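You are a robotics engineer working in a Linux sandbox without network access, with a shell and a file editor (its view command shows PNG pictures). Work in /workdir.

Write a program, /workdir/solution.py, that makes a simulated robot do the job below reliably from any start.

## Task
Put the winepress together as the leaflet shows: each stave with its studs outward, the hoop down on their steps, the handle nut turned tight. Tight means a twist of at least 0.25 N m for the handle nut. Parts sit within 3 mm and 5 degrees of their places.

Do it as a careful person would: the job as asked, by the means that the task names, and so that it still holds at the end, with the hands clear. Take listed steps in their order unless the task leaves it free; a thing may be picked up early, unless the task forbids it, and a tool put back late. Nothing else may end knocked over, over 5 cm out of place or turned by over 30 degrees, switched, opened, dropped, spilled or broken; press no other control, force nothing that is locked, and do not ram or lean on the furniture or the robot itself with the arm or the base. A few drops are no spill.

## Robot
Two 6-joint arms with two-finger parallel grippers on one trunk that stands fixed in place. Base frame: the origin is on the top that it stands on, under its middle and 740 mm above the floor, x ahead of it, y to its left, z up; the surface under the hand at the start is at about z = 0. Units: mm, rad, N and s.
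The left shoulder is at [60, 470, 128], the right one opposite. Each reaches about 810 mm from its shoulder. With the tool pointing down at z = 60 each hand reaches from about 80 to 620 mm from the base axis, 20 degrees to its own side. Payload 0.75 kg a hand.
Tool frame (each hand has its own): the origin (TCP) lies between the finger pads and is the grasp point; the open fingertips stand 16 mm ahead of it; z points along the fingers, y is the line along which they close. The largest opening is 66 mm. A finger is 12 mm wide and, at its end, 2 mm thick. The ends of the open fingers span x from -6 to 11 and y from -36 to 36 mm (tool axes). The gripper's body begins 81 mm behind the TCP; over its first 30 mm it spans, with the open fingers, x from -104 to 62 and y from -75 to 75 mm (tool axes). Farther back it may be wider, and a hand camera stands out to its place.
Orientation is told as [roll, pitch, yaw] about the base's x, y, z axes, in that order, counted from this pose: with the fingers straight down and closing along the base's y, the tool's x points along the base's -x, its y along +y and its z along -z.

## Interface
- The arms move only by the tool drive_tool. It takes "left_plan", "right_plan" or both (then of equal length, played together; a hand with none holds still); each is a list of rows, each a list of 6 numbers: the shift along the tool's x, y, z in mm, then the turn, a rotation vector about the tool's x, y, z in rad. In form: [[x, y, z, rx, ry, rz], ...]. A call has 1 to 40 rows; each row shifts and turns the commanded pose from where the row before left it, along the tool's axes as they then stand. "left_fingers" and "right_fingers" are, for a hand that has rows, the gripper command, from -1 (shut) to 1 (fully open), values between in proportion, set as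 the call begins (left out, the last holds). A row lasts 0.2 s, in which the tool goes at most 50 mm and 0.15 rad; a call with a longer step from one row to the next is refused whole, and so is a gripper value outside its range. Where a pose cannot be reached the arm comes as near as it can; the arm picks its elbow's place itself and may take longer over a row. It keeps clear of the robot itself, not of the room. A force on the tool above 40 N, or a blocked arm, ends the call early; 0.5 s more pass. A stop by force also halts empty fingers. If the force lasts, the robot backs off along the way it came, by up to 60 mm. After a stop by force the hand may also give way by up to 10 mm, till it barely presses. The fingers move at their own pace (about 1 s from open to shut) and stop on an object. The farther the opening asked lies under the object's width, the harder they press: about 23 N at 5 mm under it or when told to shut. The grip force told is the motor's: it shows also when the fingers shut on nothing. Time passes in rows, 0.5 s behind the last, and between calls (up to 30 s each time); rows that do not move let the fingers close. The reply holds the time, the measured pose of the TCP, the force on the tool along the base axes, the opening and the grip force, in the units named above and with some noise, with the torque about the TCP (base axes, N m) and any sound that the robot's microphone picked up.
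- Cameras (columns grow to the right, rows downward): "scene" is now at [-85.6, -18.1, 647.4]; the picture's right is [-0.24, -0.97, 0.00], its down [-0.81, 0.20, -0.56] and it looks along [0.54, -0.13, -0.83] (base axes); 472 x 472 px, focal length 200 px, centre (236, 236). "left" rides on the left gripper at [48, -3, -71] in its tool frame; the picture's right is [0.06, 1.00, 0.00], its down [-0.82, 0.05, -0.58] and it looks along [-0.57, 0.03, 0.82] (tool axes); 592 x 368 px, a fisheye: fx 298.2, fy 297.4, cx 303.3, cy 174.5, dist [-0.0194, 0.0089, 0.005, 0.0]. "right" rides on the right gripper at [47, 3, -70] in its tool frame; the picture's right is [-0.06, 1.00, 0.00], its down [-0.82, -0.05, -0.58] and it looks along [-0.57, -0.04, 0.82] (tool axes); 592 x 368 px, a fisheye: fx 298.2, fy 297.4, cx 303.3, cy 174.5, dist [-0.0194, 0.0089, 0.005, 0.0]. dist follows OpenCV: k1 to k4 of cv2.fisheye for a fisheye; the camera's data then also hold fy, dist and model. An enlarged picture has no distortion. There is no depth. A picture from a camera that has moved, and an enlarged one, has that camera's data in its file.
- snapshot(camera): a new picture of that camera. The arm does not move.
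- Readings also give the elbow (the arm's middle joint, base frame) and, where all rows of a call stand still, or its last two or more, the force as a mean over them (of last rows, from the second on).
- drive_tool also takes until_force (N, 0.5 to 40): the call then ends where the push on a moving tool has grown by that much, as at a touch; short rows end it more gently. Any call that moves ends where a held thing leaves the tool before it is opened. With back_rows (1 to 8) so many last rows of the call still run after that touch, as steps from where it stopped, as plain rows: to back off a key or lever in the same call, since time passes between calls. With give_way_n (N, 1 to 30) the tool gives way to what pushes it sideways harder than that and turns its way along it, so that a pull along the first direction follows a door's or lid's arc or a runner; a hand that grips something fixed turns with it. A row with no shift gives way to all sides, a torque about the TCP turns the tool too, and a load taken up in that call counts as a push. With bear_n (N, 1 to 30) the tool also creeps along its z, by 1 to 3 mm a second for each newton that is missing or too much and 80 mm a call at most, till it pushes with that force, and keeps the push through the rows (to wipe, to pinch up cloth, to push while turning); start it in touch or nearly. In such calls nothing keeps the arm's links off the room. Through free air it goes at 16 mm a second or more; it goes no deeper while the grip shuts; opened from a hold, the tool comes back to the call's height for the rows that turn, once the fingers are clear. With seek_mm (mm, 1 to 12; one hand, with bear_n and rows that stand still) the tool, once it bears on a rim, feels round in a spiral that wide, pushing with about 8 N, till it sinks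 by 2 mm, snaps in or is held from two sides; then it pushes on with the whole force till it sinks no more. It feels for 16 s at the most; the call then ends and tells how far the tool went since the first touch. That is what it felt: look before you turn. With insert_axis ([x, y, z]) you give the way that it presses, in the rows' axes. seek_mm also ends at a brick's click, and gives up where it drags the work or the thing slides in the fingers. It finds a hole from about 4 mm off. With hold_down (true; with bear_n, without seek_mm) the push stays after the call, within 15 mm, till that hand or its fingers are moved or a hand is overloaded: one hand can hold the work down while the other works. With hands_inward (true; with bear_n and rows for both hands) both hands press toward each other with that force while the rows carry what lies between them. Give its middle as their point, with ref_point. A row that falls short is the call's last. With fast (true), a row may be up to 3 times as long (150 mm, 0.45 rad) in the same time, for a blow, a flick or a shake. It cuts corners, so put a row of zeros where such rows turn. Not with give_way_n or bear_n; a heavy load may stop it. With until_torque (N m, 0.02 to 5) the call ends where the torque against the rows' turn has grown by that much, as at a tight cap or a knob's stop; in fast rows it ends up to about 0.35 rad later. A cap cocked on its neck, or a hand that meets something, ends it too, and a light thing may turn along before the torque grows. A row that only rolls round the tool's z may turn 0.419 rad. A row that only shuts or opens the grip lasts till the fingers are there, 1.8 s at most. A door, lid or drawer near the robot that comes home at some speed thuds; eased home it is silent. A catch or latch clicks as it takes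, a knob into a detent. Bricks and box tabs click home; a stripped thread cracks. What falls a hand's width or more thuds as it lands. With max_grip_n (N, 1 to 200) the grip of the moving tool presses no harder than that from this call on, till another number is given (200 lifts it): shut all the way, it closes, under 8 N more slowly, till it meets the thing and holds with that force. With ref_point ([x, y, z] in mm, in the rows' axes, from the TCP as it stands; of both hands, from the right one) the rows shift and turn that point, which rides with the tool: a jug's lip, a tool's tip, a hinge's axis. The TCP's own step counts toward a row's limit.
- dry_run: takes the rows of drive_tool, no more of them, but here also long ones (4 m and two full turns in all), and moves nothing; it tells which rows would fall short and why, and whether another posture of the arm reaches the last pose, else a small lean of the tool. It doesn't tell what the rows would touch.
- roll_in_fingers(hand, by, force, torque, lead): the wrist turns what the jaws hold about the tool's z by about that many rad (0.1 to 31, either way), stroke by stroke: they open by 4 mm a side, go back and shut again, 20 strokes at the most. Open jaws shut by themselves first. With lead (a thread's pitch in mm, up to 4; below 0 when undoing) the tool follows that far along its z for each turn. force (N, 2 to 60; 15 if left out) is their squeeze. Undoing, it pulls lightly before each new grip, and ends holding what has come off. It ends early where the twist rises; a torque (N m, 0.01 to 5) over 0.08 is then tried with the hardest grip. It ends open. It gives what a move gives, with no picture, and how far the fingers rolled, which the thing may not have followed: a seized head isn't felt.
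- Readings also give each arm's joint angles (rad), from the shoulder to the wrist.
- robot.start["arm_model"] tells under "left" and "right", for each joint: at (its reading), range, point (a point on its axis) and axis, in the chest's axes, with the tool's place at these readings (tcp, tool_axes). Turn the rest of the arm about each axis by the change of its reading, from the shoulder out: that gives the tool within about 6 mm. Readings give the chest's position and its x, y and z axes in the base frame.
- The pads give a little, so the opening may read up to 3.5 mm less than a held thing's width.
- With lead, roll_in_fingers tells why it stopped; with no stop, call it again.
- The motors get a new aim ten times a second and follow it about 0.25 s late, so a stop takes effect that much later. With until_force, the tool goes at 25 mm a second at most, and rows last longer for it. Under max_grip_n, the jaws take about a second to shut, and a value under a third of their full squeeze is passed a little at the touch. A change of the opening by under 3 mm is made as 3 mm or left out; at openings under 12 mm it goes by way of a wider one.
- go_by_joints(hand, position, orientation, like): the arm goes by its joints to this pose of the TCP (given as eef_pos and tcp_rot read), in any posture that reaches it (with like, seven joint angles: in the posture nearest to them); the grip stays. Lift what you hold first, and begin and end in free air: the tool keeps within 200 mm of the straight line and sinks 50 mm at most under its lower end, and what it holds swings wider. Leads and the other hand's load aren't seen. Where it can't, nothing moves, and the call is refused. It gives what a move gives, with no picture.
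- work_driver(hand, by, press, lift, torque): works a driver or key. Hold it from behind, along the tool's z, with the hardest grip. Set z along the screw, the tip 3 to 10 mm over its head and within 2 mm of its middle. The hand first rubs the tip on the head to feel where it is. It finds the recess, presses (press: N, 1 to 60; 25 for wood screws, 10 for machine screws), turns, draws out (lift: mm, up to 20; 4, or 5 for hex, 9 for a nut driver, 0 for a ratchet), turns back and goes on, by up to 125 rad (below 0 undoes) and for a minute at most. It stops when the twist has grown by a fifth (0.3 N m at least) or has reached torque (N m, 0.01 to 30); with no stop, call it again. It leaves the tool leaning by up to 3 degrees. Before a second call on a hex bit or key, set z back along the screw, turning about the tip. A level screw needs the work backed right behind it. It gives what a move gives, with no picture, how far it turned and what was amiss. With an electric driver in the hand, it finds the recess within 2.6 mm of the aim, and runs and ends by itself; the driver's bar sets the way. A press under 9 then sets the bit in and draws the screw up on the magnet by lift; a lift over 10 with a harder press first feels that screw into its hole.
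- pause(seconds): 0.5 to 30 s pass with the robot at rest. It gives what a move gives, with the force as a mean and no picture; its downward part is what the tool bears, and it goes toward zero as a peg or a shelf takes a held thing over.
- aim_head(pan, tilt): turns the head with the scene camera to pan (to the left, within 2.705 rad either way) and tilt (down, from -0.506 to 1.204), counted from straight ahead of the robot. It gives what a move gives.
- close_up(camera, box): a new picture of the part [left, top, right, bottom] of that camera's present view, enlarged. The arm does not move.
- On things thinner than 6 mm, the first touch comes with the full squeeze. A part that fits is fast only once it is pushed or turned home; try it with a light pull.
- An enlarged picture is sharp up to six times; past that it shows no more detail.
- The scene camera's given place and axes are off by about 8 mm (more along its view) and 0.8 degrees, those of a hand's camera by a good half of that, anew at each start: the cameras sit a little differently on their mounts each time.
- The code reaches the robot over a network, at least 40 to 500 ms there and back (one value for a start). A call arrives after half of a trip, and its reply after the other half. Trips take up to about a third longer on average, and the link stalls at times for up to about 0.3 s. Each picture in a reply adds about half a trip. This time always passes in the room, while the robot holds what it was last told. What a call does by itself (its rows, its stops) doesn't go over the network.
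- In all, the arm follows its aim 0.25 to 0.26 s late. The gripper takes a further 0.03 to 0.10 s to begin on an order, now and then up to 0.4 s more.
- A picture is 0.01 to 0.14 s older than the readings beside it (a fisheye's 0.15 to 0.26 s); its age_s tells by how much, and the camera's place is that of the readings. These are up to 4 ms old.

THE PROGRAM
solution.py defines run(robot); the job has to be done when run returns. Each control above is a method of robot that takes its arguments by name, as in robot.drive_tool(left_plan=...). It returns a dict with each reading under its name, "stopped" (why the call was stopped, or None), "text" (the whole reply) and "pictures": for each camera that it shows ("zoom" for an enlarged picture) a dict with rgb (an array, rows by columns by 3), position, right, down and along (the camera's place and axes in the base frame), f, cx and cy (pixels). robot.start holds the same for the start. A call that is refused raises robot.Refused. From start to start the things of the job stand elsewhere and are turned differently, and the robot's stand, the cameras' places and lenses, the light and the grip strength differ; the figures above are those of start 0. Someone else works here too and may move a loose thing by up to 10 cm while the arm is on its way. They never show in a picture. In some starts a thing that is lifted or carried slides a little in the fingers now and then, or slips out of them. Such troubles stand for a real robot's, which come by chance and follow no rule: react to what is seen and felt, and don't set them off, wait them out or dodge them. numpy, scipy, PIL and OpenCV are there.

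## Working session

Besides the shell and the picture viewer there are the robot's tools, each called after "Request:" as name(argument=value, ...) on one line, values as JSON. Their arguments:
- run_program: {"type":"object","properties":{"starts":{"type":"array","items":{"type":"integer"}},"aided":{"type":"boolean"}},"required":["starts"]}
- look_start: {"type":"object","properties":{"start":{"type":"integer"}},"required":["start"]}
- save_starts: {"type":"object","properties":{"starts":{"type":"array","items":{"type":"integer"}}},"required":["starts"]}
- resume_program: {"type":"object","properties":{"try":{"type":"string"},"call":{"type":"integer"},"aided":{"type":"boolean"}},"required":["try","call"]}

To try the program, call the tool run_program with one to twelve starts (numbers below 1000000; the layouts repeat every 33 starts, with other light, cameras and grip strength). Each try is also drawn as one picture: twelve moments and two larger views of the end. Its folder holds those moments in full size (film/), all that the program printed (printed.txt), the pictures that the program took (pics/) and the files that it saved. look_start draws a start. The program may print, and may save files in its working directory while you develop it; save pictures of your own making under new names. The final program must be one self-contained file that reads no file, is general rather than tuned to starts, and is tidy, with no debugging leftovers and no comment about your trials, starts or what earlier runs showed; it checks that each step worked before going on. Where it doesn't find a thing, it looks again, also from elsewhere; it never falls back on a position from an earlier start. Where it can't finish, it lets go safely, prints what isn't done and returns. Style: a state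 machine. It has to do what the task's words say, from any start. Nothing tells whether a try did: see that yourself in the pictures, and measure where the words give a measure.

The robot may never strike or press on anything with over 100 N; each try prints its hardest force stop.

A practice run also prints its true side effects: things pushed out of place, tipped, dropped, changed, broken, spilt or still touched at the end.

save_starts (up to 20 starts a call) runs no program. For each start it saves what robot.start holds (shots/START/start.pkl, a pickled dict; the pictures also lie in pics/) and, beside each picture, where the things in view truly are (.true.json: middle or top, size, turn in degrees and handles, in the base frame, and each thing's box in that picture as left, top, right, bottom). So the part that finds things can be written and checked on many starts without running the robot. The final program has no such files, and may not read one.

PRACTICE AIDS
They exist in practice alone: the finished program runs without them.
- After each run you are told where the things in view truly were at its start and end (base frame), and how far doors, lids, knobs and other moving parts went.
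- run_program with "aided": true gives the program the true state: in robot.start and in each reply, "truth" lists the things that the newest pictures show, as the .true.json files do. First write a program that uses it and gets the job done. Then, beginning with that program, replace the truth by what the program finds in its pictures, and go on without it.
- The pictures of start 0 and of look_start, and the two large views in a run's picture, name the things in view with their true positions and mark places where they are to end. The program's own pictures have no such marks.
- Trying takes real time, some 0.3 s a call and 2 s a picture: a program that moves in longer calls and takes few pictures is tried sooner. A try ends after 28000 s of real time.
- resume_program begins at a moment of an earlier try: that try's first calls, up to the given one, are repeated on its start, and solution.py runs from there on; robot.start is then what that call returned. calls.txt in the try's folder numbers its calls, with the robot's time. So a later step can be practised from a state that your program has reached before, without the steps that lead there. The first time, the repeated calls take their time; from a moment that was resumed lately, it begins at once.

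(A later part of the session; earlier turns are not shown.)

```bash
cd /workdir; cat src/40_kinematics.py src/45_robot.py src/50_space.py
```

```text
# ---------------------------------------------------------------- kinematics

JOINTS = [0, 1, 3, 4, 5, 6]


class Chain:
    """An arm of waist, shoulder, elbow and a three-joint wrist, with its sizes from the robot's own model."""

    def __init__(self, model, chest):
        points = np.array(model["point"]) + chest
        self.shoulder = points[1]
        upper = points[3] - points[1]
        self.upper, self.fore = length(upper), length(points[5] - points[3])
        self.hand = length(np.array(model["tcp"]) + chest - points[5])
        self.sense = np.sign(model["axis"][0][2])
        outward = heading(self.sense * model["at"][0])
        self.crook = math.atan2(upper @ outward, upper[2]) - model["at"][1]
        self.limits = np.array(model["range"])[JOINTS]

    def links(self, q):
        """The elbow, the wrist, the tool's pose and the six joint axes."""
        waist = about_z(self.sense * q[0])
        elbow = self.shoulder + self.upper * (waist @ about_y(q[1] + self.crook))[:, 2]
        fore = waist @ about_y(q[1] + q[2]) @ about_z(self.sense * q[3])
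        wrist = elbow + self.fore * fore[:, 2]
        tool = fore @ about_y(q[4]) @ about_z(self.sense * q[5])
        axes = [self.sense * UP, waist[:, 1], waist[:, 1], self.sense * fore[:, 2], fore[:, 1], self.sense * tool[:, 2]]
        return elbow, wrist, pose(wrist + self.hand * tool[:, 2], tool), np.array(axes)

    def forward(self, q):
        return self.links(q)[2]

    def jacobian(self, q):
        elbow, wrist, tool, axes = self.links(q)
        pivots = np.array([self.shoulder, self.shoulder, elbow, wrist, wrist, wrist])
        return np.r_[np.cross(axes, tool[:3, 3] - pivots).T, axes.T]

    def solve(self, tool):
        """The joint angles for a pose, elbow up, or None where it is too far or too near."""
        way = tool[:3, 3] - self.hand * tool[:3, 2] - self.shoulder
        far = length(way)
        if not 100 < far < self.upper + self.fore - 0.5:
            return None
        bearing, slope = math.atan2(way[1], way[0]), math.atan2(math.hypot(way[0], way[1]), way[2])
        upper = slope - math.acos((far ** 2 + self.upper ** 2 - self.fore ** 2) / (2 * far * self.upper))
        fore = slope + math.acos((far ** 2 + self.fore ** 2 - self.upper ** 2) / (2 * far * self.fore))
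        wrist = (about_z(bearing) @ about_y(fore)).T @ tool[:3, :3]
        return np.array([self.sense * bearing, upper - self.crook, fore - upper + self.crook,
                         self.sense * math.atan2(wrist[1, 2], wrist[0, 2]), math.acos(np.clip(wrist[2, 2], -1, 1)),
                         self.sense * math.atan2(wrist[2, 1], -wrist[2, 0])])


# ---------------------------------------------------------------- the robot

LEAST_STEP = np.array([0.8, 1.0, 1.2, 1.8, 1.8, 2.5]) / 1000
READING_NOISE = np.array([0.1, 0.1, 0.1, 0.0008, 0.0008, 0.0008])
JOINT_NOISE = 0.0006
MOST_BIAS = 0.04
MOST_ROWS = 40


class Setback(Exception):
    """A step did not work out."""


class Link:
    """The robot's controls and its latest readings."""

    def __init__(self, robot):
        self.robot, self.readings, self.rested = robot, robot.start, True

    def move(self, control, **arguments):
        self.readings, self.rested = getattr(self.robot, control)(**arguments), control == "pause"
        return self.readings["stopped"]

    def rest(self):
        if not self.rested:
            self.move("pause", seconds=0.5)

    def close_up(self, camera, window):
        self.rest()
        return self.robot.close_up(camera=camera, box=[float(edge) for edge in window])["pictures"]["zoom"]


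class Camera:
    """A camera's lens, and the colour that the table has in its pictures."""

    def __init__(self, link, name):
        self.link, self.name, self.lens, self.table = link, name, link.readings["pictures"][name], None
        self.size = np.array(self.lens["rgb"].shape[1::-1], float)

    def pixels_of(self, frame, points):
        seen, lens = apply(inverse(frame), np.atleast_2d(points)), self.lens
        aside = np.maximum(np.linalg.norm(seen[:, :2], axis=1), 1e-9)
        angle = np.minimum(np.arctan2(aside, seen[:, 2]), 1.4)
        spread = angle * np.polyval(np.r_[lens["dist"][::-1], 1.0], angle ** 2) if "dist" in lens else np.tan(angle)
        return [lens["cx"], lens["cy"]] + lens["f"] * seen[:, :2] * (spread / aside)[:, None]

    def sees(self, frame, points):
        pixels = self.pixels_of(frame, points)
        return ((pixels > 0) & (pixels < self.size)).all(1)

    def picture(self, frame, points, border):
        """An enlarged picture of some points, with a border of so many mm round them."""
        pixels = self.pixels_of(frame, points)
        pixels = np.clip(pixels, 20.0, self.size - 20.0)
        border = max(20.0, border * self.lens["f"] / length(np.mean(points, 0) - frame[:3, 3]))
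        middle = (pixels.min(0) + pixels.max(0)) / 2
        half = np.clip(np.ptp(pixels, axis=0) / 2 + border, self.size[0] / 12, 190.0)
        return self.link.close_up(self.name, np.r_[np.maximum(middle - half, 0), np.minimum(middle + half, self.size)])


class Head:
    """The scene camera. Its error is how it truly sits, in its own axes."""

    def __init__(self, link):
        self.link, self.camera, self.error = link, Camera(link, "scene"), np.eye(4)
        self.read_pose = camera_pose(self.camera.lens)

    @property
    def eye(self):
        return self.read_pose @ self.error

    def aim(self, pan, tilt):
        self.link.move("aim_head", pan=pan, tilt=tilt)
        self.read_pose = camera_pose(self.link.close_up("scene", np.r_[0.0, 0.0, self.camera.size]))

    def look(self, points, border, robot_parts):
        picture = self.camera.picture(self.eye, points, border)
        return View(picture, camera_pose(picture) @ self.error, self.camera.table, robot_parts)


class Arm:
    """An arm with its gripper and camera.

    The true joint angles lie off the readings by fixed offsets. A joint comes to rest off its aim by its sag, and
    short of that by its play. Ways holds the direction in which each joint went last, and bias what is left over.
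    """

    def __init__(self, link, name):
        start = link.readings
        self.link, self.name, self.camera = link, name, Camera(link, name)
        self.chain = Chain(start["arm_model"][name], np.array(start["chest position"]))
        self.read_mount = inverse(self.read_pose) @ camera_pose(self.camera.lens)
        self.mount, self.offsets = self.read_mount, np.zeros(6)
        self.command, self.adrift, self.ways, self.bias = self.read_pose, True, np.zeros(6), np.zeros(6)
        self.base = Thing(ARM_BASE, pose(self.chain.shoulder * [1, 1, 0]))
        self.home = self.chain.solve(pose(self.chain.shoulder * [0, 0.96, 0] + [250, 0, 330], TOOL_DOWN))

    def reading(self, name):
        return np.array(self.link.readings[f"{self.name}_{name}"], float)

    @property
    def read_pose(self):
        return pose(self.reading("eef_pos"), Rotation.from_euler("xyz", self.reading("tcp_rot")).as_matrix() @ TOOL_DOWN)

    @property
    def angles(self):
        """The true joint angles, from the joints' readings and the finer reading of the tool's pose."""
        read = self.reading("joint angles")[JOINTS]
        slope = self.chain.jacobian(read) / READING_NOISE[:, None]
        error = difference(self.read_pose, self.chain.forward(read)) / READING_NOISE
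        return read + np.linalg.solve(slope.T @ slope + np.eye(6) / JOINT_NOISE ** 2, slope.T @ error) + self.offsets

    @property
    def tool(self):
        return self.chain.forward(self.angles)

    @property
    def opening(self):
        return float(self.reading("opening"))

    def can_hold(self, angles):
        """Whether the arm can work in a posture with room to spare in each joint."""
        low, high = self.chain.limits.T
        spare = np.minimum(angles - self.offsets - low, high - angles + self.offsets).min()
        return spare > 0.08 and angles[4] > 0.35 and abs(angles[3]) < 1.7 and angles[2] - self.chain.crook > 0.42

    def reach(self, tool):
        angles = self.chain.solve(tool)
        return angles if angles is not None and self.can_hold(angles) else None

    def posture(self, tool):
        angles = self.chain.solve(tool)
        if angles is None:
            raise Setback(f"the {self.name} arm cannot reach that far")
        return angles

    def body(self, angles=None, opening=None):
        """The fingers, the palm, the forearm and the upper arm."""
        elbow, wrist, tool, axes = self.chain.links(self.angles if angles is None else angles)
        parts = [Thing(fingers_shape(round(self.opening if opening is None else opening)), tool), Thing(PALM, tool)]
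        for start, end in ((elbow, wrist), (self.chain.shoulder, elbow)):
            along = unit(end - start)
            parts.append(Thing(ARM_LINK, pose(start, np.c_[np.cross(axes[1], along), axes[1], along])))
        return parts

    def look(self, points, border):
        self.link.rest()
        eye = self.tool @ self.mount
        return View(self.camera.picture(eye, points, border), eye, self.camera.table, self.body()[:1])

    def slack(self, angles):
        """Where the joints come to rest, counted from their aims. The shoulder's sag and play grow with the reach."""
        _, wrist, tool, _ = self.chain.links(angles)
        reach = length((0.5 * (wrist + tool[:3, 3]) - self.chain.shoulder)[:2])
        sag, play = np.array([[0, 0.037 * reach, 11, 0, 0, 0], [2.7, 0.028 * reach, 4.2, 2.2, 2.2, 2.2]]) / 1000
        return sag - self.ways * play + self.bias

    def aim_for(self, angles):
        return self.chain.forward(angles - self.offsets - self.slack(angles))

    def lose_track(self):
        """The robot has changed the commanded pose by itself, to about where the tool is."""
        self.adrift, self.ways, self.bias = True, np.array([0.0, 1.0, 1.0, 0.0, 0.0, 0.0]), np.zeros(6)
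        self.command = self.aim_for(self.angles)

    def regain_track(self):
        """Commands the present pose outright, in free air."""
        self.command = self.aim_for(self.angles)
        orientation = Rotation.from_matrix(self.command[:3, :3] @ TOOL_DOWN).as_euler("xyz")
        try:
            self.link.move("go_by_joints", hand=self.name, position=self.command[:3, 3].tolist(),
                           orientation=orientation.tolist(), like=self.reading("joint angles").tolist())
            self.adrift = False
        except self.link.robot.Refused:
            pass

    def drive(self, commands, **options):
        """Plays some commanded poses, and tells why the robot stopped, if it did."""
        rows = rows_through(self.command, commands)
        self.command = commands[-1]
        for first in range(0, len(rows), MOST_ROWS):
            stopped = self.link.move("drive_tool", **{f"{self.name}_plan": rows[first:first + MOST_ROWS]}, **options)
            if stopped or any(words in self.link.readings["text"] for words in ("now the measured one", "out of reach")):
                self.lose_track()
                return stopped or "it fell short"
        return None

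    def is_allowed(self, corners):
        """Whether the robot, which keeps clear of its own body, would let the arm go by some joint angles."""
        path = np.linspace([self.angles] + corners[:-1], corners, MOST_ROWS // len(corners) + 1)[1:]
        tools = [self.command] + [self.aim_for(angles) for angles in path.swapaxes(0, 1).reshape(-1, 6)]
        rows = [row_between(start, end) for start, end in zip(tools, tools[1:])]
        return "every row is in reach" in self.link.robot.dry_run(**{f"{self.name}_plan": rows})["text"]

    def follow(self, path, touching=False, **options):
        """Goes through some joint angles, each joint aimed beyond its play. Only a touching move may be stopped."""
        anchor, commands = self.angles, []
        for angles in path:
            moved = np.abs(angles - anchor) > LEAST_STEP
            self.ways, anchor = np.where(moved, np.sign(angles - anchor), self.ways), np.where(moved, angles, anchor)
            commands.append(self.aim_for(anchor))
        stopped = self.drive(commands, **options)
        if touching:
            return stopped
        if stopped:
            raise Setback(f"the {self.name} arm was stopped: {stopped}")
        self.bias = np.clip(self.bias + self.angles - anchor, -MOST_BIAS, MOST_BIAS)
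        return None

    def travel(self, corners):
        """Goes by the joints from corner to corner, easing off at each."""
        if self.adrift:
            self.regain_track()
        path = []
        for start, end in zip([self.angles] + list(corners), corners):
            tools = [self.chain.forward(angles) for angles in np.linspace(start, end, 9)]
            rows = max(max(length(second[:3, 3] - first[:3, 3]) / 32.0, turn_of(first, second) / 0.11)
                       for first, second in zip(tools, tools[1:]))
            path += [start + part * (end - start) for part in eased(8 * rows)]
        self.follow(path)

    def line(self, start, end, pace):
        """The joint angles along a straight line of the tool, at so many mm a row."""
        change = difference(end, start)
        return [self.posture(nudged(start, part * change))
                for part in eased(max(length(change[:3]), 300 * length(change[3:])) / pace)]

    def glide(self, end, pace=15.0, **options):
        return self.follow(self.line(self.tool, end, pace), **options)

    def settle(self, tool):
        """Corrects the arm until the fingertips are where they should be, or meet something."""
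        for _ in range(3):
            error = difference(tool, self.tool, FINGERTIP)
            if length(error[:3]) < 1.3 and length(error[3:]) < 0.008 or length(self.reading("contact_force")) > 23.0:
                break
            self.follow([self.posture(tool)] * 2)

    def relax(self):
        """Stops pressing on whatever the hand touches."""
        self.ways = np.zeros(6)
        self.follow([self.angles] * 2, touching=True)

    def set_fingers(self, opening, **options):
        """Opens or shuts the fingers, and tells how wide they then are."""
        self.drive([self.command] * 2, **{f"{self.name}_fingers": min(2 * opening / WIDEST - 1, 1.0)}, **options)
        return self.opening


def row_between(start, end):
    step = inverse(start) @ end
    return np.r_[step[:3, 3], rotvec(step)].tolist()


def rows_through(start, tools):
    """The rows that take the tool through some poses, with any step that is too long for one row split up."""
    rows = []
    for end in tools:
        change = difference(end, start)
        count = 1 + int(max(length(change[:3]) / 48.0, length(change[3:]) / 0.145))
        steps = [nudged(start, change * k / count) for k in range(count + 1)]
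        rows, start = rows + [row_between(first, second) for first, second in zip(steps, steps[1:])], end
    return rows


def eased(rows):
    """Parts of a whole way that start and end gently, with no step longer than one in so many rows."""
    count = math.ceil(rows) + 3
    speeds = np.minimum(np.minimum(np.arange(count) + 0.5, count - 0.5 - np.arange(count)), 3.0)
    return np.cumsum(speeds) / speeds.sum()


# ---------------------------------------------------------------- free space

MARGIN = 15.0
CRUISING_HEIGHT = 55.0
LEVERS = np.array([520.0, 520.0, 400.0, 200.0, 260.0, 110.0])
DETOURS = ((0, 0, 35), (0, 0, 80), (0, 0, 140), (70, 0, 60), (70, 0, 140), (160, 0, 30), (160, 0, 140),
           (30, 110, 30), (30, -110, 30))
MOST_STRAYS = 400


def sweep(start, end):
    """The farthest that any part of the arm may go between two postures."""
    return float(np.abs(end - start) @ LEVERS)


class Space:
    """Where an arm can go among some things, with its fingers at an opening and perhaps a load in the tool's frame."""

    def __init__(self, arm, things, opening, load, margin):
        self.arm, self.things, self.opening, self.load, self.margin = arm, list(things), opening, load, margin
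        clouds = [thing.points for thing in self.things]
        self.lows, self.highs = np.array([c.min(0) for c in clouds]), np.array([c.max(0) for c in clouds])

    def room(self, angles):
        """How far the hand, its load and the forearm are from any thing, and how high they are over the table."""
        parts = self.arm.body(angles, self.opening)[:3]
        if self.load is not None:
            parts.append(self.load.at(parts[0].pose @ self.load.pose))
        gap, height = self.margin + 30.0, math.inf
        for part in parts:
            points = part.points
            low, high = points.min(0), points.max(0)
            apart = np.linalg.norm(np.maximum(np.maximum(self.lows - high, low - self.highs), 0), axis=1)
            for index in np.argsort(apart):
                if apart[index] >= gap or gap < 0:
                    break
                gap = min(gap, part.gap(self.things[index], gap))
            height = min(height, low[2])
        return np.array([gap, height])

    def passable(self, start, end, needed):
        part, whole = 0.0, sweep(start, end) + 1e-9
        while part < 1:
            angles = start + part * (end - start)
            spare = (self.room(angles) - needed(angles)).min()
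            if spare < 0:
                return False
            part += (spare + 8.0) / whole
        return True

    def corners(self, start, goal):
        """Postures worth going by, the nearest first: over the ends, drawn back from them, and to either side."""
        found = [self.arm.home]
        for angles in (start, goal):
            tool = self.arm.chain.forward(angles)
            back = unit((self.arm.chain.shoulder - tool[:3, 3]) * [1, 1, 0])
            found += [self.arm.reach(shifted(tool, near * back + aside * np.cross(UP, back) + up * UP))
                      for near, aside, up in DETOURS]
        return sorted((angles for angles in found if angles is not None),
                      key=lambda angles: sweep(start, angles) + sweep(angles, goal))

    def strays(self, ways):
        """Postures at random near the ends of the ways found so far."""
        random = np.random.default_rng(0)
        for count in range(MOST_STRAYS):
            tips = ways[count % 2]
            step = random.normal(size=6) * [1.0, 1.0, 1.0, 0.2, 0.7, 0.2] - [0.0, 0.5, 0.0, 0.0, 0.0, 0.0]
            angles = tips[random.integers(len(tips))][-1] + step * random.choice([15.0, 35.0, 70.0]) / LEVERS
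            if self.arm.can_hold(angles):
                yield angles

    def route(self, start, goal):
        """The corners of a clear way to some joint angles, or None. The margins shrink to what its ends allow."""
        wanted = np.array([self.margin, CRUISING_HEIGHT])
        ends = [(self.arm.chain.forward(angles), self.room(angles)) for angles in (start, goal)]

        def needed(angles):
            tool = self.arm.chain.forward(angles)
            return np.min([wanted] + [room - 1.5 + np.array([0.08, 0.3]) * length(tool[:3, 3] - end[:3, 3])
                                      for end, room in ends], axis=0)

        def extended(tips, angles):
            nearest = sorted(tips, key=lambda way: sweep(way[-1], angles))[:3]
            return next((way + [angles] for way in nearest if self.passable(way[-1], angles, needed)), None)

        if self.passable(start, goal, needed):
            return [goal]
        ways = ([[start]], [[goal]])
        for angles in itertools.chain(self.corners(start, goal), self.strays(ways)):
            if (self.room(angles) > needed(angles)).all():
                there, back = (extended(tips, angles) for tips in ways)
                if there and back:
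                    return self.shortened(there + back[-2::-1], needed)
                for tips, way in zip(ways, (there, back)):
                    tips += [way] if way else []
        return None

    def shortened(self, way, needed):
        corners, here = [], 0
        while here < len(way) - 1:
            here = next((index for index in range(len(way) - 1, here + 1, -1)
                         if self.passable(way[here], way[index], needed)), here + 1)
            corners.append(way[here])
        return corners

    def go(self, goal):
        if sweep(self.arm.angles, goal) < 12.0:
            return
        corners = self.route(self.arm.angles, goal)
        if corners is None:
            raise Setback(f"the {self.arm.name} arm has no clear way")
        self.arm.travel(corners)


def vantages(space, point):
    """The joint angles from which the hand's camera has a point in view behind the fingertips, the safest first."""
    arm, found = space.arm, []
    sight = unit(FINGERTIP - arm.mount[:3, 3])
    for yaw, lean, distance in itertools.product(range(0, 360, 30), (-25, -10, 5, 20, 35, 50), (240, 290, 340)):
        axes = leaning(yaw * DEGREE, lean * DEGREE)
        angles = arm.reach(pose(point - axes @ (arm.mount[:3, 3] + distance * sight), axes))
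        if angles is not None and abs(angles[5]) < 2.4 and (space.room(angles) > [space.margin, 150]).all():
            found.append((distance + 2 * abs(lean - 10) + 40 * abs(angles[5]) + 60 * abs(angles[3]), angles))
    return [angles for _, angles in sorted(found, key=lambda pair: pair[0])]
```

```bash
cd /workdir; cat src/55_room.py src/58_calibration.py src/60_holds.py
```

```text
# ---------------------------------------------------------------- the room as the robot knows it

HEAD_TILT = 0.95
SEEN = 0.62
SCENE_ERROR = (8.0, 8.0, 8.0, 0.014, 0.014, 0.014)
STOCK = {HOOP: 1, PLATE: 1, DISC: 1, SPACER: 2, WASHER: 1, NUT: 1, STAVE: 10}


class Room:
    """The robot, the pan with what is fitted to it, and what else stands on the table."""

    def __init__(self, robot):
        self.link = Link(robot)
        self.head, self.arms = Head(self.link), [Arm(self.link, "left"), Arm(self.link, "right")]
        self.robot_base = [Thing(CAMERA_POLE, np.eye(4))] + [arm.base for arm in self.arms]
        self.pan, self.leaflet, self.rack = None, None, None
        self.fitted, self.loose, self.racked = [], [], []

    def things(self, *without):
        known = self.robot_base + [self.pan, self.leaflet, self.rack] + self.fitted + self.loose
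        return [thing for thing in known if thing is not None and thing not in without]

    def at_hand(self, kind):
        return [part for part in self.loose if part.kind is kind]

    def missing(self, kind):
        return STOCK[kind] - sum(part.kind is kind for part in self.fitted + self.loose)

    def forget(self, part):
        self.loose, self.racked = ([other for other in parts if other is not part] for parts in (self.loose, self.racked))

    def group_of(self, part):
        """A part, and all that would move with it."""
        return [part] + [thing for thing in [self.rack] + self.racked if part in self.racked and thing is not part]

    def park(self, arm):
        if np.abs(arm.angles - arm.home).max() > 0.12:
            self.space(arm, arm.opening).go(arm.home)

    def other(self, arm):
        return self.arms[1 - self.arms.index(arm)]

    def space(self, arm, opening, load=None, without=(), margin=MARGIN):
        other = self.other(arm)
        return Space(arm, self.things(*without) + other.body(other.home), opening, load, margin)

    def scene_view(self, points, border):
        return self.head.look(points, border, [part for arm in self.arms for part in arm.body()])

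    def fit_twice_seen(self, arm, part, likely, possible, starts):
        """Fits a resting part as a hand's camera and the scene camera show it."""
        views = [arm.look(part.points, 15.0), self.scene_view(part.points, 20.0)]
        sights = sights_of(views, [part], self.things(part), part.pose[:3, 3])
        return surest_fit(sights, likely + DRIFT, possible + DRIFT, starts)

    def overview(self):
        views = [self.scene_view([[240.0, y, 0.0]], 400.0) for y in (300.0, -300.0)]
        self.head.camera.table = table_colour(views, self.things())
        for view in views:
            view.table = self.head.camera.table
        return views

    def find_pan(self):
        views = self.overview()
        for place in spot(views, PAN, self.robot_base):
            fit = fit_pan([self.scene_view([place + 90 * UP], 140.0)], place)
            if fit.support > 0.6:
                self.pan = Thing(PAN.shape, levelled(fit.pose), PAN)
                return self.align_head()
        raise Setback("the pan is not to be seen")

    def align_head(self):
        """Corrects the scene camera's pose by the pan's."""
        view = self.scene_view([self.pan.middle], 140.0)
        rough = best_fit([view], [[self.pan.at(shifted(self.pan.pose, [x, y, 0]))] for x in (-8, 8) for y in (-8, 8)],
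                         (15.0, 15.0, 15.0, 0.02, 0.02, 0.03), 12.0, self.fitted)
        eye = view.camera[:3, 3]
        start = difference(rough.pose, self.pan.pose, apply(inverse(self.pan.pose), eye))
        fit = fit_things([view], [self.pan], SCENE_ERROR, 3.0, self.fitted, eye, start)
        if fit.support > 0.5:
            self.head.error = self.head.error @ inverse(view.camera) @ self.pan.pose @ inverse(fit.pose) @ view.camera

    def survey(self):
        """Looks for the leaflet, the rack and the known loose parts with the scene camera."""
        views = self.overview()
        self.find_rack(views)
        for part in [part for part in self.loose if part not in self.racked]:
            self.confirm(part)
        board = self.scene_view([[560.0, self.pan.pose[1, 3], 100.0]], 300.0)
        leaflet = find_leaflet(views + [board], self.things(self.leaflet))
        self.leaflet = self.leaflet if leaflet is None else Thing(LEAFLET.shape, leaflet, LEAFLET)

    def rack_searches(self, views):
        """Views of where the rack may be, each with guesses at the rack and its staves."""
        if self.rack:
            group = [self.rack] + self.racked
            yield self.scene_view([self.rack.pose[:3, 3] + 55 * UP], 175.0), \
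                [moved(group, self.rack.pose @ pose([x, y, 0])) for x in (0, -10, 10) for y in (0, -10, 10)]
            view = self.scene_view([self.rack.pose[:3, 3] + 55 * UP], 280.0)
            yield view, [moved(group, frame) for frame in moved_rack_guesses(view, group)]
        else:
            group = [Thing(RACK.shape, np.eye(4), RACK)] + [Thing(STAVE.shape, slot, STAVE) for slot in SLOTS]
            for place in spot(views, RACK, self.things(), 2):
                view = self.scene_view([place + 55 * UP], 175.0)
                yield view, [moved(group, frame) for frame in rack_guesses(view, place)]

    def find_rack(self, views):
        others = self.things(self.rack, *self.racked)
        for view, guesses in self.rack_searches(views):
            rough = best_fit([view], guesses, LEVEL, 14.0, others)
            fit, group = fit_facing([view], moved(guesses[0], rough.pose), LEVEL, others)
            note("rack", fit, fit.pose[:3, 3], fit.merit)
            if fit.support > 0.55:
                self.loose = [part for part in self.loose if part not in self.racked]
                self.rack, *self.racked = moved(group, levelled(fit.pose))
                self.loose += self.racked
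                return

    def confirm(self, part):
        """Forgets a part unless it is still to be seen where it was, or is hidden there."""
        fit = fit_things([self.scene_view(part.points, 30.0)], [part], RESTING, 6.0, self.things(part))
        if fit.support > SEEN:
            part.pose = fit.pose
        elif fit.samples > 25:
            self.forget(part)

    def find_on_table(self, kind, views, look):
        """Takes a close look wherever the views show a kind's colour, until none of that kind is missing."""
        if self.missing(kind):
            for frames in resting_guesses(views, kind, self.things(), self.missing(kind) + 4):
                self.find_at(kind, frames, RESTING, look)

    def find_at(self, kind, frames, spread, look):
        if self.missing(kind):
            view = look([apply(frame, kind.shape.middle) for frame in frames], kind.shape.radius + 25.0)
            self.admit(kind, self.fit_among([view], kind, frames, spread))

    def fit_among(self, views, kind, frames, spread, reach=10.0):
        return best_fit(views, [[Thing(kind.shape, frame, kind)] for frame in frames], spread, reach, self.things())

    def admit(self, kind, fit):
        """Counts a part as found if its fit is good."""
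        frame = kind.half_turned(fit.pose, 0) if kind.reversible and fit.pose[2, 2] < 0 else fit.pose
        part = Thing(kind.shape, frame, kind)
        note("find", fit, part.middle, kind.name, round(fit.merit, 2), round(tilt_of(frame) / DEGREE))
        if fit.support > SEEN and fit.merit > 0.42 and all(length(part.middle - other.middle) > 10 for other in self.loose):
            self.loose.append(part)

    def find_tumbled(self, kind, views, point, likely):
        """Looks in views from several sides for parts of a kind that rest anyhow, first in some likely poses."""
        for frames in itertools.chain(likely, tumbled_guesses(views, kind, point, self.things())):
            if self.missing(kind):
                fit, merit = self.fit_among(views, kind, frames, ANYHOW), 0.25
                while fit.merit > 1.02 * merit:
                    fit, merit = self.fit_among(views, kind, look_alikes(kind, fit.pose), ANYHOW, 4.0), fit.merit
                self.admit(kind, fit)

    def empty_slots(self):
        slots = [self.rack.pose @ slot for slot in SLOTS] if self.rack else []
        return [slot for slot in slots if all(length(slot[:3, 3] - part.pose[:3, 3]) > 12 for part in self.loose)]

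    def tour(self, arm, point):
        """Takes a hand's camera over a point and then to vantages that lie far apart, and waits at each."""
        space, visited = self.space(arm, WIDEST, margin=25.0), []
        left = [(unit((arm.chain.forward(angles) @ arm.mount)[:3, 3] - point), angles) for angles in vantages(space, point)]
        left = [(way, angles) for way, angles in left if way[2] > 0.6]
        for _ in range(min(len(left), 6)):
            apart = [min((length(way - other) for other in visited), default=min(way[2], 0.95)) for way, _ in left]
            way, goal = left.pop(int(np.argmax(apart)))
            corners = space.route(arm.angles, goal)
            if corners and arm.is_allowed(corners):
                self.park(self.other(arm))
                arm.travel(corners)
                visited.append(way)
                yield arm

    def search(self, kind, point, likely=()):
        """Looks round a point with the hands' cameras, from three sides, for the missing parts of a kind."""
        arms, views = sorted(self.arms, key=lambda arm: length(arm.chain.shoulder - point)), []
        for arm in itertools.islice(itertools.chain(*(self.tour(arm, point) for arm in arms)), 3):
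            if arm.opening < WIDEST - 3:
                arm.set_fingers(WIDEST)
            views.append(arm.look([point], 150.0))
        if views:
            slots = [[slot] for slot in self.empty_slots() if kind is STAVE and length(slot[:2, 3] - point[:2]) < 40]
            self.find_tumbled(kind, views, point, [*likely, *slots])
            self.find_on_table(kind, views, lambda *_: views[0])
# ---------------------------------------------------------------- calibration

OFFSET_SPREAD = np.array([0.02, 0.02, 0.02, 0.06, 0.06, 0.06])
MOUNT_SPREAD = np.array([5.0, 5.0, 5.0, 0.008, 0.008, 0.008])
ARM_NOISE = np.diag([0.3, 0.3, 0.3, 0.001, 0.001, 0.001]) ** 2
PAN_VIEWS = 5


def whitening(covariance):
    return np.linalg.cholesky(np.linalg.inv(covariance)).T


class Calibration:
    """Finds the joints' offsets, the hand cameras' mounts and the pan's true place.

    The fingers in a hand camera's pictures give its mount, and the pan as seen from several sides gives the rest.
    """

    def __init__(self, room):
        self.room, self.first_guess = room, room.pan.pose
        self.mounts = {arm: (arm.read_mount, np.diag(1 / MOUNT_SPREAD)) for arm in room.arms}
        self.sightings, self.x = [], np.zeros(27)

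    def measure_mount(self, arm):
        sights = []
        for opening in (24.0, WIDEST):
            arm.set_fingers(opening)
            shape = fingers_shape(round(arm.opening, 1))
            view = arm.look(apply(arm.tool, [[4, -48, 15], [4, 48, 15], [-10, 0, -25]]), 12.0)
            arm.camera.table = view.table = np.median(view.rgb[:view.rgb.shape[0] // 2].reshape(-1, 3), 0)
            view.camera = arm.read_mount
            sights.append(Sight(view, shape, lambda x: nudged(np.eye(4), x, arm.read_mount[:3, 3])))
        starts = [np.r_[shift, 0, 0, 0] for shift in itertools.product((-9, 0, 9), range(-12, 13, 4), (-9, 0, 9))]
        rough = max((Fit(sights, MOUNT_SPREAD, 4.0, start) for start in starts), key=lambda fit: fit.merit)
        fit = Fit(sights, MOUNT_SPREAD, 1.2, rough.x)
        note("mount", fit, fit.x)
        if fit.support < 0.75:
            raise Setback(f"the {arm.name} camera does not show its fingers")
        arm.mount = inverse(fit.pose) @ arm.read_mount
        self.mounts[arm] = (arm.mount, whitening(fit.covariance))

    def sight_pan(self, arm):
        pan, known = self.room.pan, any(sighting[0] is arm for sighting in self.sightings)
        view = arm.look([pan.middle], 120.0 if known else 160.0)
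        places = [pan.pose[:3, 3]] + ([] if known else spot([view], PAN, [], 1))
        guesses = [[pan.at(standing(place, yaw_of(pan.pose) + turn))]
                   for place in places for turn in ((0.0,) if known else (-0.1, 0.0, 0.1))]
        spread = (30.0, 30.0, 30.0, 0.08, 0.08, 0.1)
        rough = best_fit([view], guesses, spread, 10.0 if known else 16.0, self.room.things(pan)).pose
        fit = fit_things([view], [pan.at(rough)], spread, 3.0, self.room.things(pan))
        note("pan", fit, difference(fit.pose, pan.pose, PAN.shape.middle))
        if fit.support > 0.65 and turn_of(fit.pose, pan.pose) < 0.27:
            self.add(arm, view, fit)

    def add(self, arm, view, fit):
        read = arm.chain.solve(view.camera @ inverse(arm.mount)) - arm.offsets
        self.sightings.append((arm, read, inverse(view.camera) @ fit.pose, whitening(fit.covariance + ARM_NOISE)))
        self.x = least_squares(self.misfit, self.x, loss="soft_l1", x_scale="jac").x
        self.room.pan.pose, models = self.model(self.x)
        for each, (offsets, mount, _) in models.items():
            each.offsets, each.mount = offsets, mount

    def model(self, x):
        pan = nudged(self.first_guess, np.r_[x[:2], 0, 0, 0, x[2]])
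        return pan, {arm: (own[:6], nudged(self.mounts[arm][0], own[6:]), own[6:])
                     for arm, own in zip(self.room.arms, x[3:].reshape(2, 12))}

    def misfit(self, x):
        pan, models = self.model(x)
        errors = [x[:3] / [15.0, 15.0, 0.03]]
        for arm, (offsets, _, change) in models.items():
            errors += [offsets / OFFSET_SPREAD, self.mounts[arm][1] @ change]
        for arm, read, seen, weight in self.sightings:
            offsets, mount, _ = models[arm]
            errors.append(weight @ difference(arm.chain.forward(read + offsets) @ mount @ seen, pan, PAN.shape.middle))
        return np.concatenate(errors)

    def calibrate(self, arm):
        self.measure_mount(arm)
        visited = []
        for _ in range(2 * PAN_VIEWS):
            count = sum(sighting[0] is arm for sighting in self.sightings)
            if count == PAN_VIEWS:
                return
            space = self.room.space(arm, WIDEST, margin=25.0 if count else 60.0)
            postures = vantages(space, self.room.pan.middle)
            if not postures:
                break
            goal = max(postures, key=lambda angles: min((length((angles - other) * LEVERS) for other in visited), default=0))
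            visited.append(goal)
            corners = space.route(arm.angles, goal)
            if corners is not None:
                arm.travel(corners)
                self.sight_pan(arm)
        raise Setback(f"the {arm.name} camera does not find the pan")


# ---------------------------------------------------------------- choosing how to move a part

STANDOFF = 45.0
WORK_GAP = 3.0
HANDING_OVER = 25.0
ASKEW = 10 * DEGREE
LEANS = (0, 15, -15, 25, -25, 35, -35, 45)


class Hold:
    """A way to hold a part: its pose in the tool's frame, its width between the fingers, and their opening.

    The point is where the fingertips reach down to on the upright part, and the tool faces and leans so many degrees.
    """

    def __init__(self, point, yaw, lean, width, spare):
        axes = leaning(yaw * DEGREE, lean * DEGREE)
        self.pose = inverse(pose(point + 5.0 * abs(math.sin(lean * DEGREE)) * UP - axes @ FINGERTIP, axes))
        self.width, self.opening, self.cost = width, min(width + spare, WIDEST), (lean / 12) ** 2

    def tool_for(self, frame):
        return frame @ inverse(self.pose)


def holds_at(point, yaws, width, spare, leans=LEANS):
    return [Hold(point, yaw, lean, width, spare) for yaw in yaws for lean in leans]


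def against_hoop(yaw, lean):
    """The pose in which the shut fingers just touch the hoop from outside."""
    radius = 90.0
    for _ in range(5):
        hold = Hold((radius, 0, 5), yaw, lean, 0.0, 0.0)
        radius -= Thing(fingers_shape(0), np.eye(4)).gap(Thing(HOOP.shape, hold.pose), 30.0)
    return hold


def holds_on_hub(leans):
    """Holds on the nut from the side, under its handle, with the fingertips a little past its axis."""
    return [Hold(math.copysign(3.5, lean) * heading(yaw * DEGREE), yaw, lean, 31.6, 20.0)
            for yaw in (90, -90) for lean in leans]


HOLDS = {DISC: holds_at((0, 0, 7), [0], 28.0, 24.0), PLATE: holds_at((0, 0, 19), [0], 44.0, 22.0),
         SPACER: holds_at((0, 0, 9), [0], 50.0, 16.0), WASHER: holds_at((0, 0, 3.2), [0], 38.0, 20.0),
         HOOP: holds_at((68.7, 0, 8), [90, -90], 4.6, 12.0), STAVE: holds_at((-2.5, 0, 93.2), [90, -90], 7.0, 14.0),
         NUT: holds_at((0, 0, 26), [0, 180], 14.0, 20.0) + holds_on_hub((65, -65, 75, -75))}
STEEP_LEANS = (45, -45, 55, -55, -65, 90, -90)
RIGHTING_HOLDS = {STAVE: holds_at((0, 0, 66), [0, 180], 28.0, 20.0, STEEP_LEANS)
                  + holds_at((0, 0, 66), [90, -90], 12.0, 16.0, STEEP_LEANS),
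                  SPACER: holds_at((0, 0, 10), [0], 50.0, 16.0, STEEP_LEANS), NUT: holds_on_hub((90, -90, 110, -110))}
HOOP_NUDGES = [against_hoop(yaw, lean) for yaw in (90, -90) for lean in LEANS]


def turned_every_way(frame):
    return [frame @ standing([0, 0, 0], yaw * DEGREE) for yaw in range(0, 360, 12)]


class Place:
    """Where a part is taken or left.

    It has the poses that will do, the depth by which the part there sits in its socket or on the spindle, the most
    that the part may slide down by itself where the hand cannot follow it all the way, and the turn it is to be given.
    """

    def __init__(self, frames, depth=0.0, most_slide=0.0, turn=0.0):
        self.frames, self.depth, self.most_slide, self.turn = frames, depth, most_slide, turn
        self.stroke = max(depth + 18.0, 38.0)


class Stop:
    """An arm's stop at a place: the part's pose, and how far it slides down after the fingers let go."""

    def __init__(self, arm, hold, place, frame, slide, cost):
        self.arm, self.hold, self.place, self.frame, self.slide, self.cost = arm, hold, place, frame, slide, cost

    def posture(self, height):
        return self.arm.posture(self.hold.tool_for(raised(self.frame, height)))


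def backed_off(tool, distance=STANDOFF):
    return tool @ pose([0, 0, -distance])


def strain(arm, angles):
    """How awkward a posture is: stretched out, with the wrist nearly straight or much twisted, or cramped."""
    bend = angles[2] - arm.chain.crook
    gap = Thing(PALM, arm.chain.forward(angles)).gap(arm.base, 45.0) if bend > 2.1 else 45.0
    return (6 * max(1.0 - bend, 0)) ** 2 + (5 * max(0.9 - angles[4], 0)) ** 2 + (angles[3] / 0.6) ** 2 \
        + (angles[5] / 1.6) ** 2 + ((45.0 - gap) / 5) ** 2


def best_stop(space, hold, place):
    """The easiest stop with a hold at a place, or None if the arm cannot work there."""
    arm, candidates = space.arm, []
    for frame in place.frames:
        tools = [hold.tool_for(raised(frame, place.stroke)), hold.tool_for(frame), backed_off(hold.tool_for(frame))]
        tools += [backed_off(hold.tool_for(screwed(frame, place.turn)))] if place.turn else []
        postures = [arm.reach(tool) for tool in tools]
        if all(angles is not None and abs(angles[5] - postures[0][5]) < math.pi for angles in postures):
            cramped = arm.reach(hold.tool_for(raised(frame, place.stroke + 40))) is None
            candidates.append((max(strain(arm, angles) for angles in postures) + 6 * cramped, frame, postures[0]))
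    for cost, frame, above in sorted(candidates, key=lambda candidate: candidate[0]):
        for slide in np.arange(0.0, place.most_slide + 1, 4.0):
            tool = hold.tool_for(raised(frame, slide))
            postures = [arm.reach(backed_off(tool, back)) for back in (0.0, STANDOFF / 2, STANDOFF)] + [above]
            postures += [arm.reach(backed_off(hold.tool_for(screwed(frame, place.turn))))] if place.turn else []
            if all(angles is not None and (space.room(angles) > [WORK_GAP, 1.5]).all() for angles in postures):
                return Stop(arm, hold, place, frame, slide, cost + hold.cost / 2 + slide / 6)
    return None


class Mover:
    """Chooses the arm and the hold for moving a part, by way of a rest on the table if no hold serves both ends."""

    def __init__(self, room, part):
        self.room, self.part, self.spaces = room, part, {}

    def ways(self, holds):
        return list(itertools.product(self.room.arms, holds))

    def at_rest(self, frame, depth=0.0):
        frames = [frame]
        if self.part.kind.reversible and tilt_of(frame) > ASKEW:
            frames.append(self.part.kind.half_turned(frame, 0))
        if self.part.kind.round:
            frames = [turned for frame in frames for turned in turned_every_way(frame)]
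        return Place(frames, depth)

    def stops(self, place, ways):
        found = {}
        for arm, hold in ways:
            if (arm, hold.opening) not in self.spaces:
                self.spaces[arm, hold.opening] = self.room.space(arm, hold.opening, without=[self.part])
            found[arm, hold] = best_stop(self.spaces[arm, hold.opening], hold, place)
        return {way: stop for way, stop in found.items() if stop}

    @staticmethod
    def pairs(first, second, extra=0.0):
        return [(first[way].cost + second[way].cost + extra, first[way], second[way]) for way in first if way in second]

    def rests(self, arms, attitude=np.eye(3)):
        """The poses in which to leave the part at free places on the table, roomy and within easy reach of some arms."""
        part, things, spots = self.part.at(pose(matrix=attitude)), self.room.things(self.part), []
        resting = shifted(part.pose, -np.r_[part.middle[:2], part.bottom])
        for x, y in itertools.product(range(75, 480, 35), range(-350, 351, 35)):
            there = part.at(shifted(resting, [x, y, 0]))
            gap = min(there.gap(thing, 90.0) for thing in things)
            far = max(length(arm.chain.shoulder[:2] - [x, y]) for arm in arms)
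            if gap > 25:
                spots.append((0.1 * math.hypot(x - 200, y) + (max(far - 500, 0) / 10) ** 2 - gap, [x, y, 0.0]))
        alike = 1 if tilt_of(resting) > ASKEW else part.kind.turns_alike
        yaws = range(0, 360 // alike, 45) if alike else [0]
        return [self.at_rest(standing(spot, yaw * DEGREE) @ resting) for _, spot in sorted(spots)[:6] for yaw in yaws]

    def by_way_of_rest(self, taking, leaving, attitude):
        """The costs and the stops for taking the part to a rest from which it can go on."""
        if not (taking and leaving):
            return []
        found, arms = [], [min(stops.values(), key=lambda stop: stop.cost).arm for stops in (taking, leaving)]
        for rest in self.rests(arms, attitude):
            resting = self.stops(rest, taking.keys() | leaving.keys())
            onward = [cost for cost, _, _ in self.pairs(resting, leaving)]
            found += self.pairs(taking, resting, min(onward) + HANDING_OVER) if onward else []
        return found

    def choices(self, target):
        """The costs, and the stops at which to take the part and to leave it.

        A part that has fallen over may have to be stood up first, and before that to be turned as it lies.
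        """
        kind, frame = self.part.kind, self.part.pose
        aside, rise = length(frame[:2, 3] - target.frames[0][:2, 3]), frame[2, 3] - target.frames[0][2, 3]
        righting = self.ways(RIGHTING_HOLDS.get(kind, []) if tilt_of(frame) > ASKEW else [])
        start = self.at_rest(frame, max(target.depth - rise, 0) if aside < 15 else 0.0)
        taking, leaving = self.stops(start, self.ways(HOLDS[kind]) + righting), self.stops(target, self.ways(HOLDS[kind]))
        found = self.pairs(taking, leaving)
        if all(cost > HANDING_OVER for cost, _, _ in found):
            found += self.by_way_of_rest(taking, leaving, np.eye(3))
        if righting and not found:
            upright = Place([frame for rest in self.rests(self.room.arms) for frame in rest.frames])
            found = self.by_way_of_rest(taking, {**leaving, **self.stops(upright, righting)}, frame[:3, :3])
        return found
```

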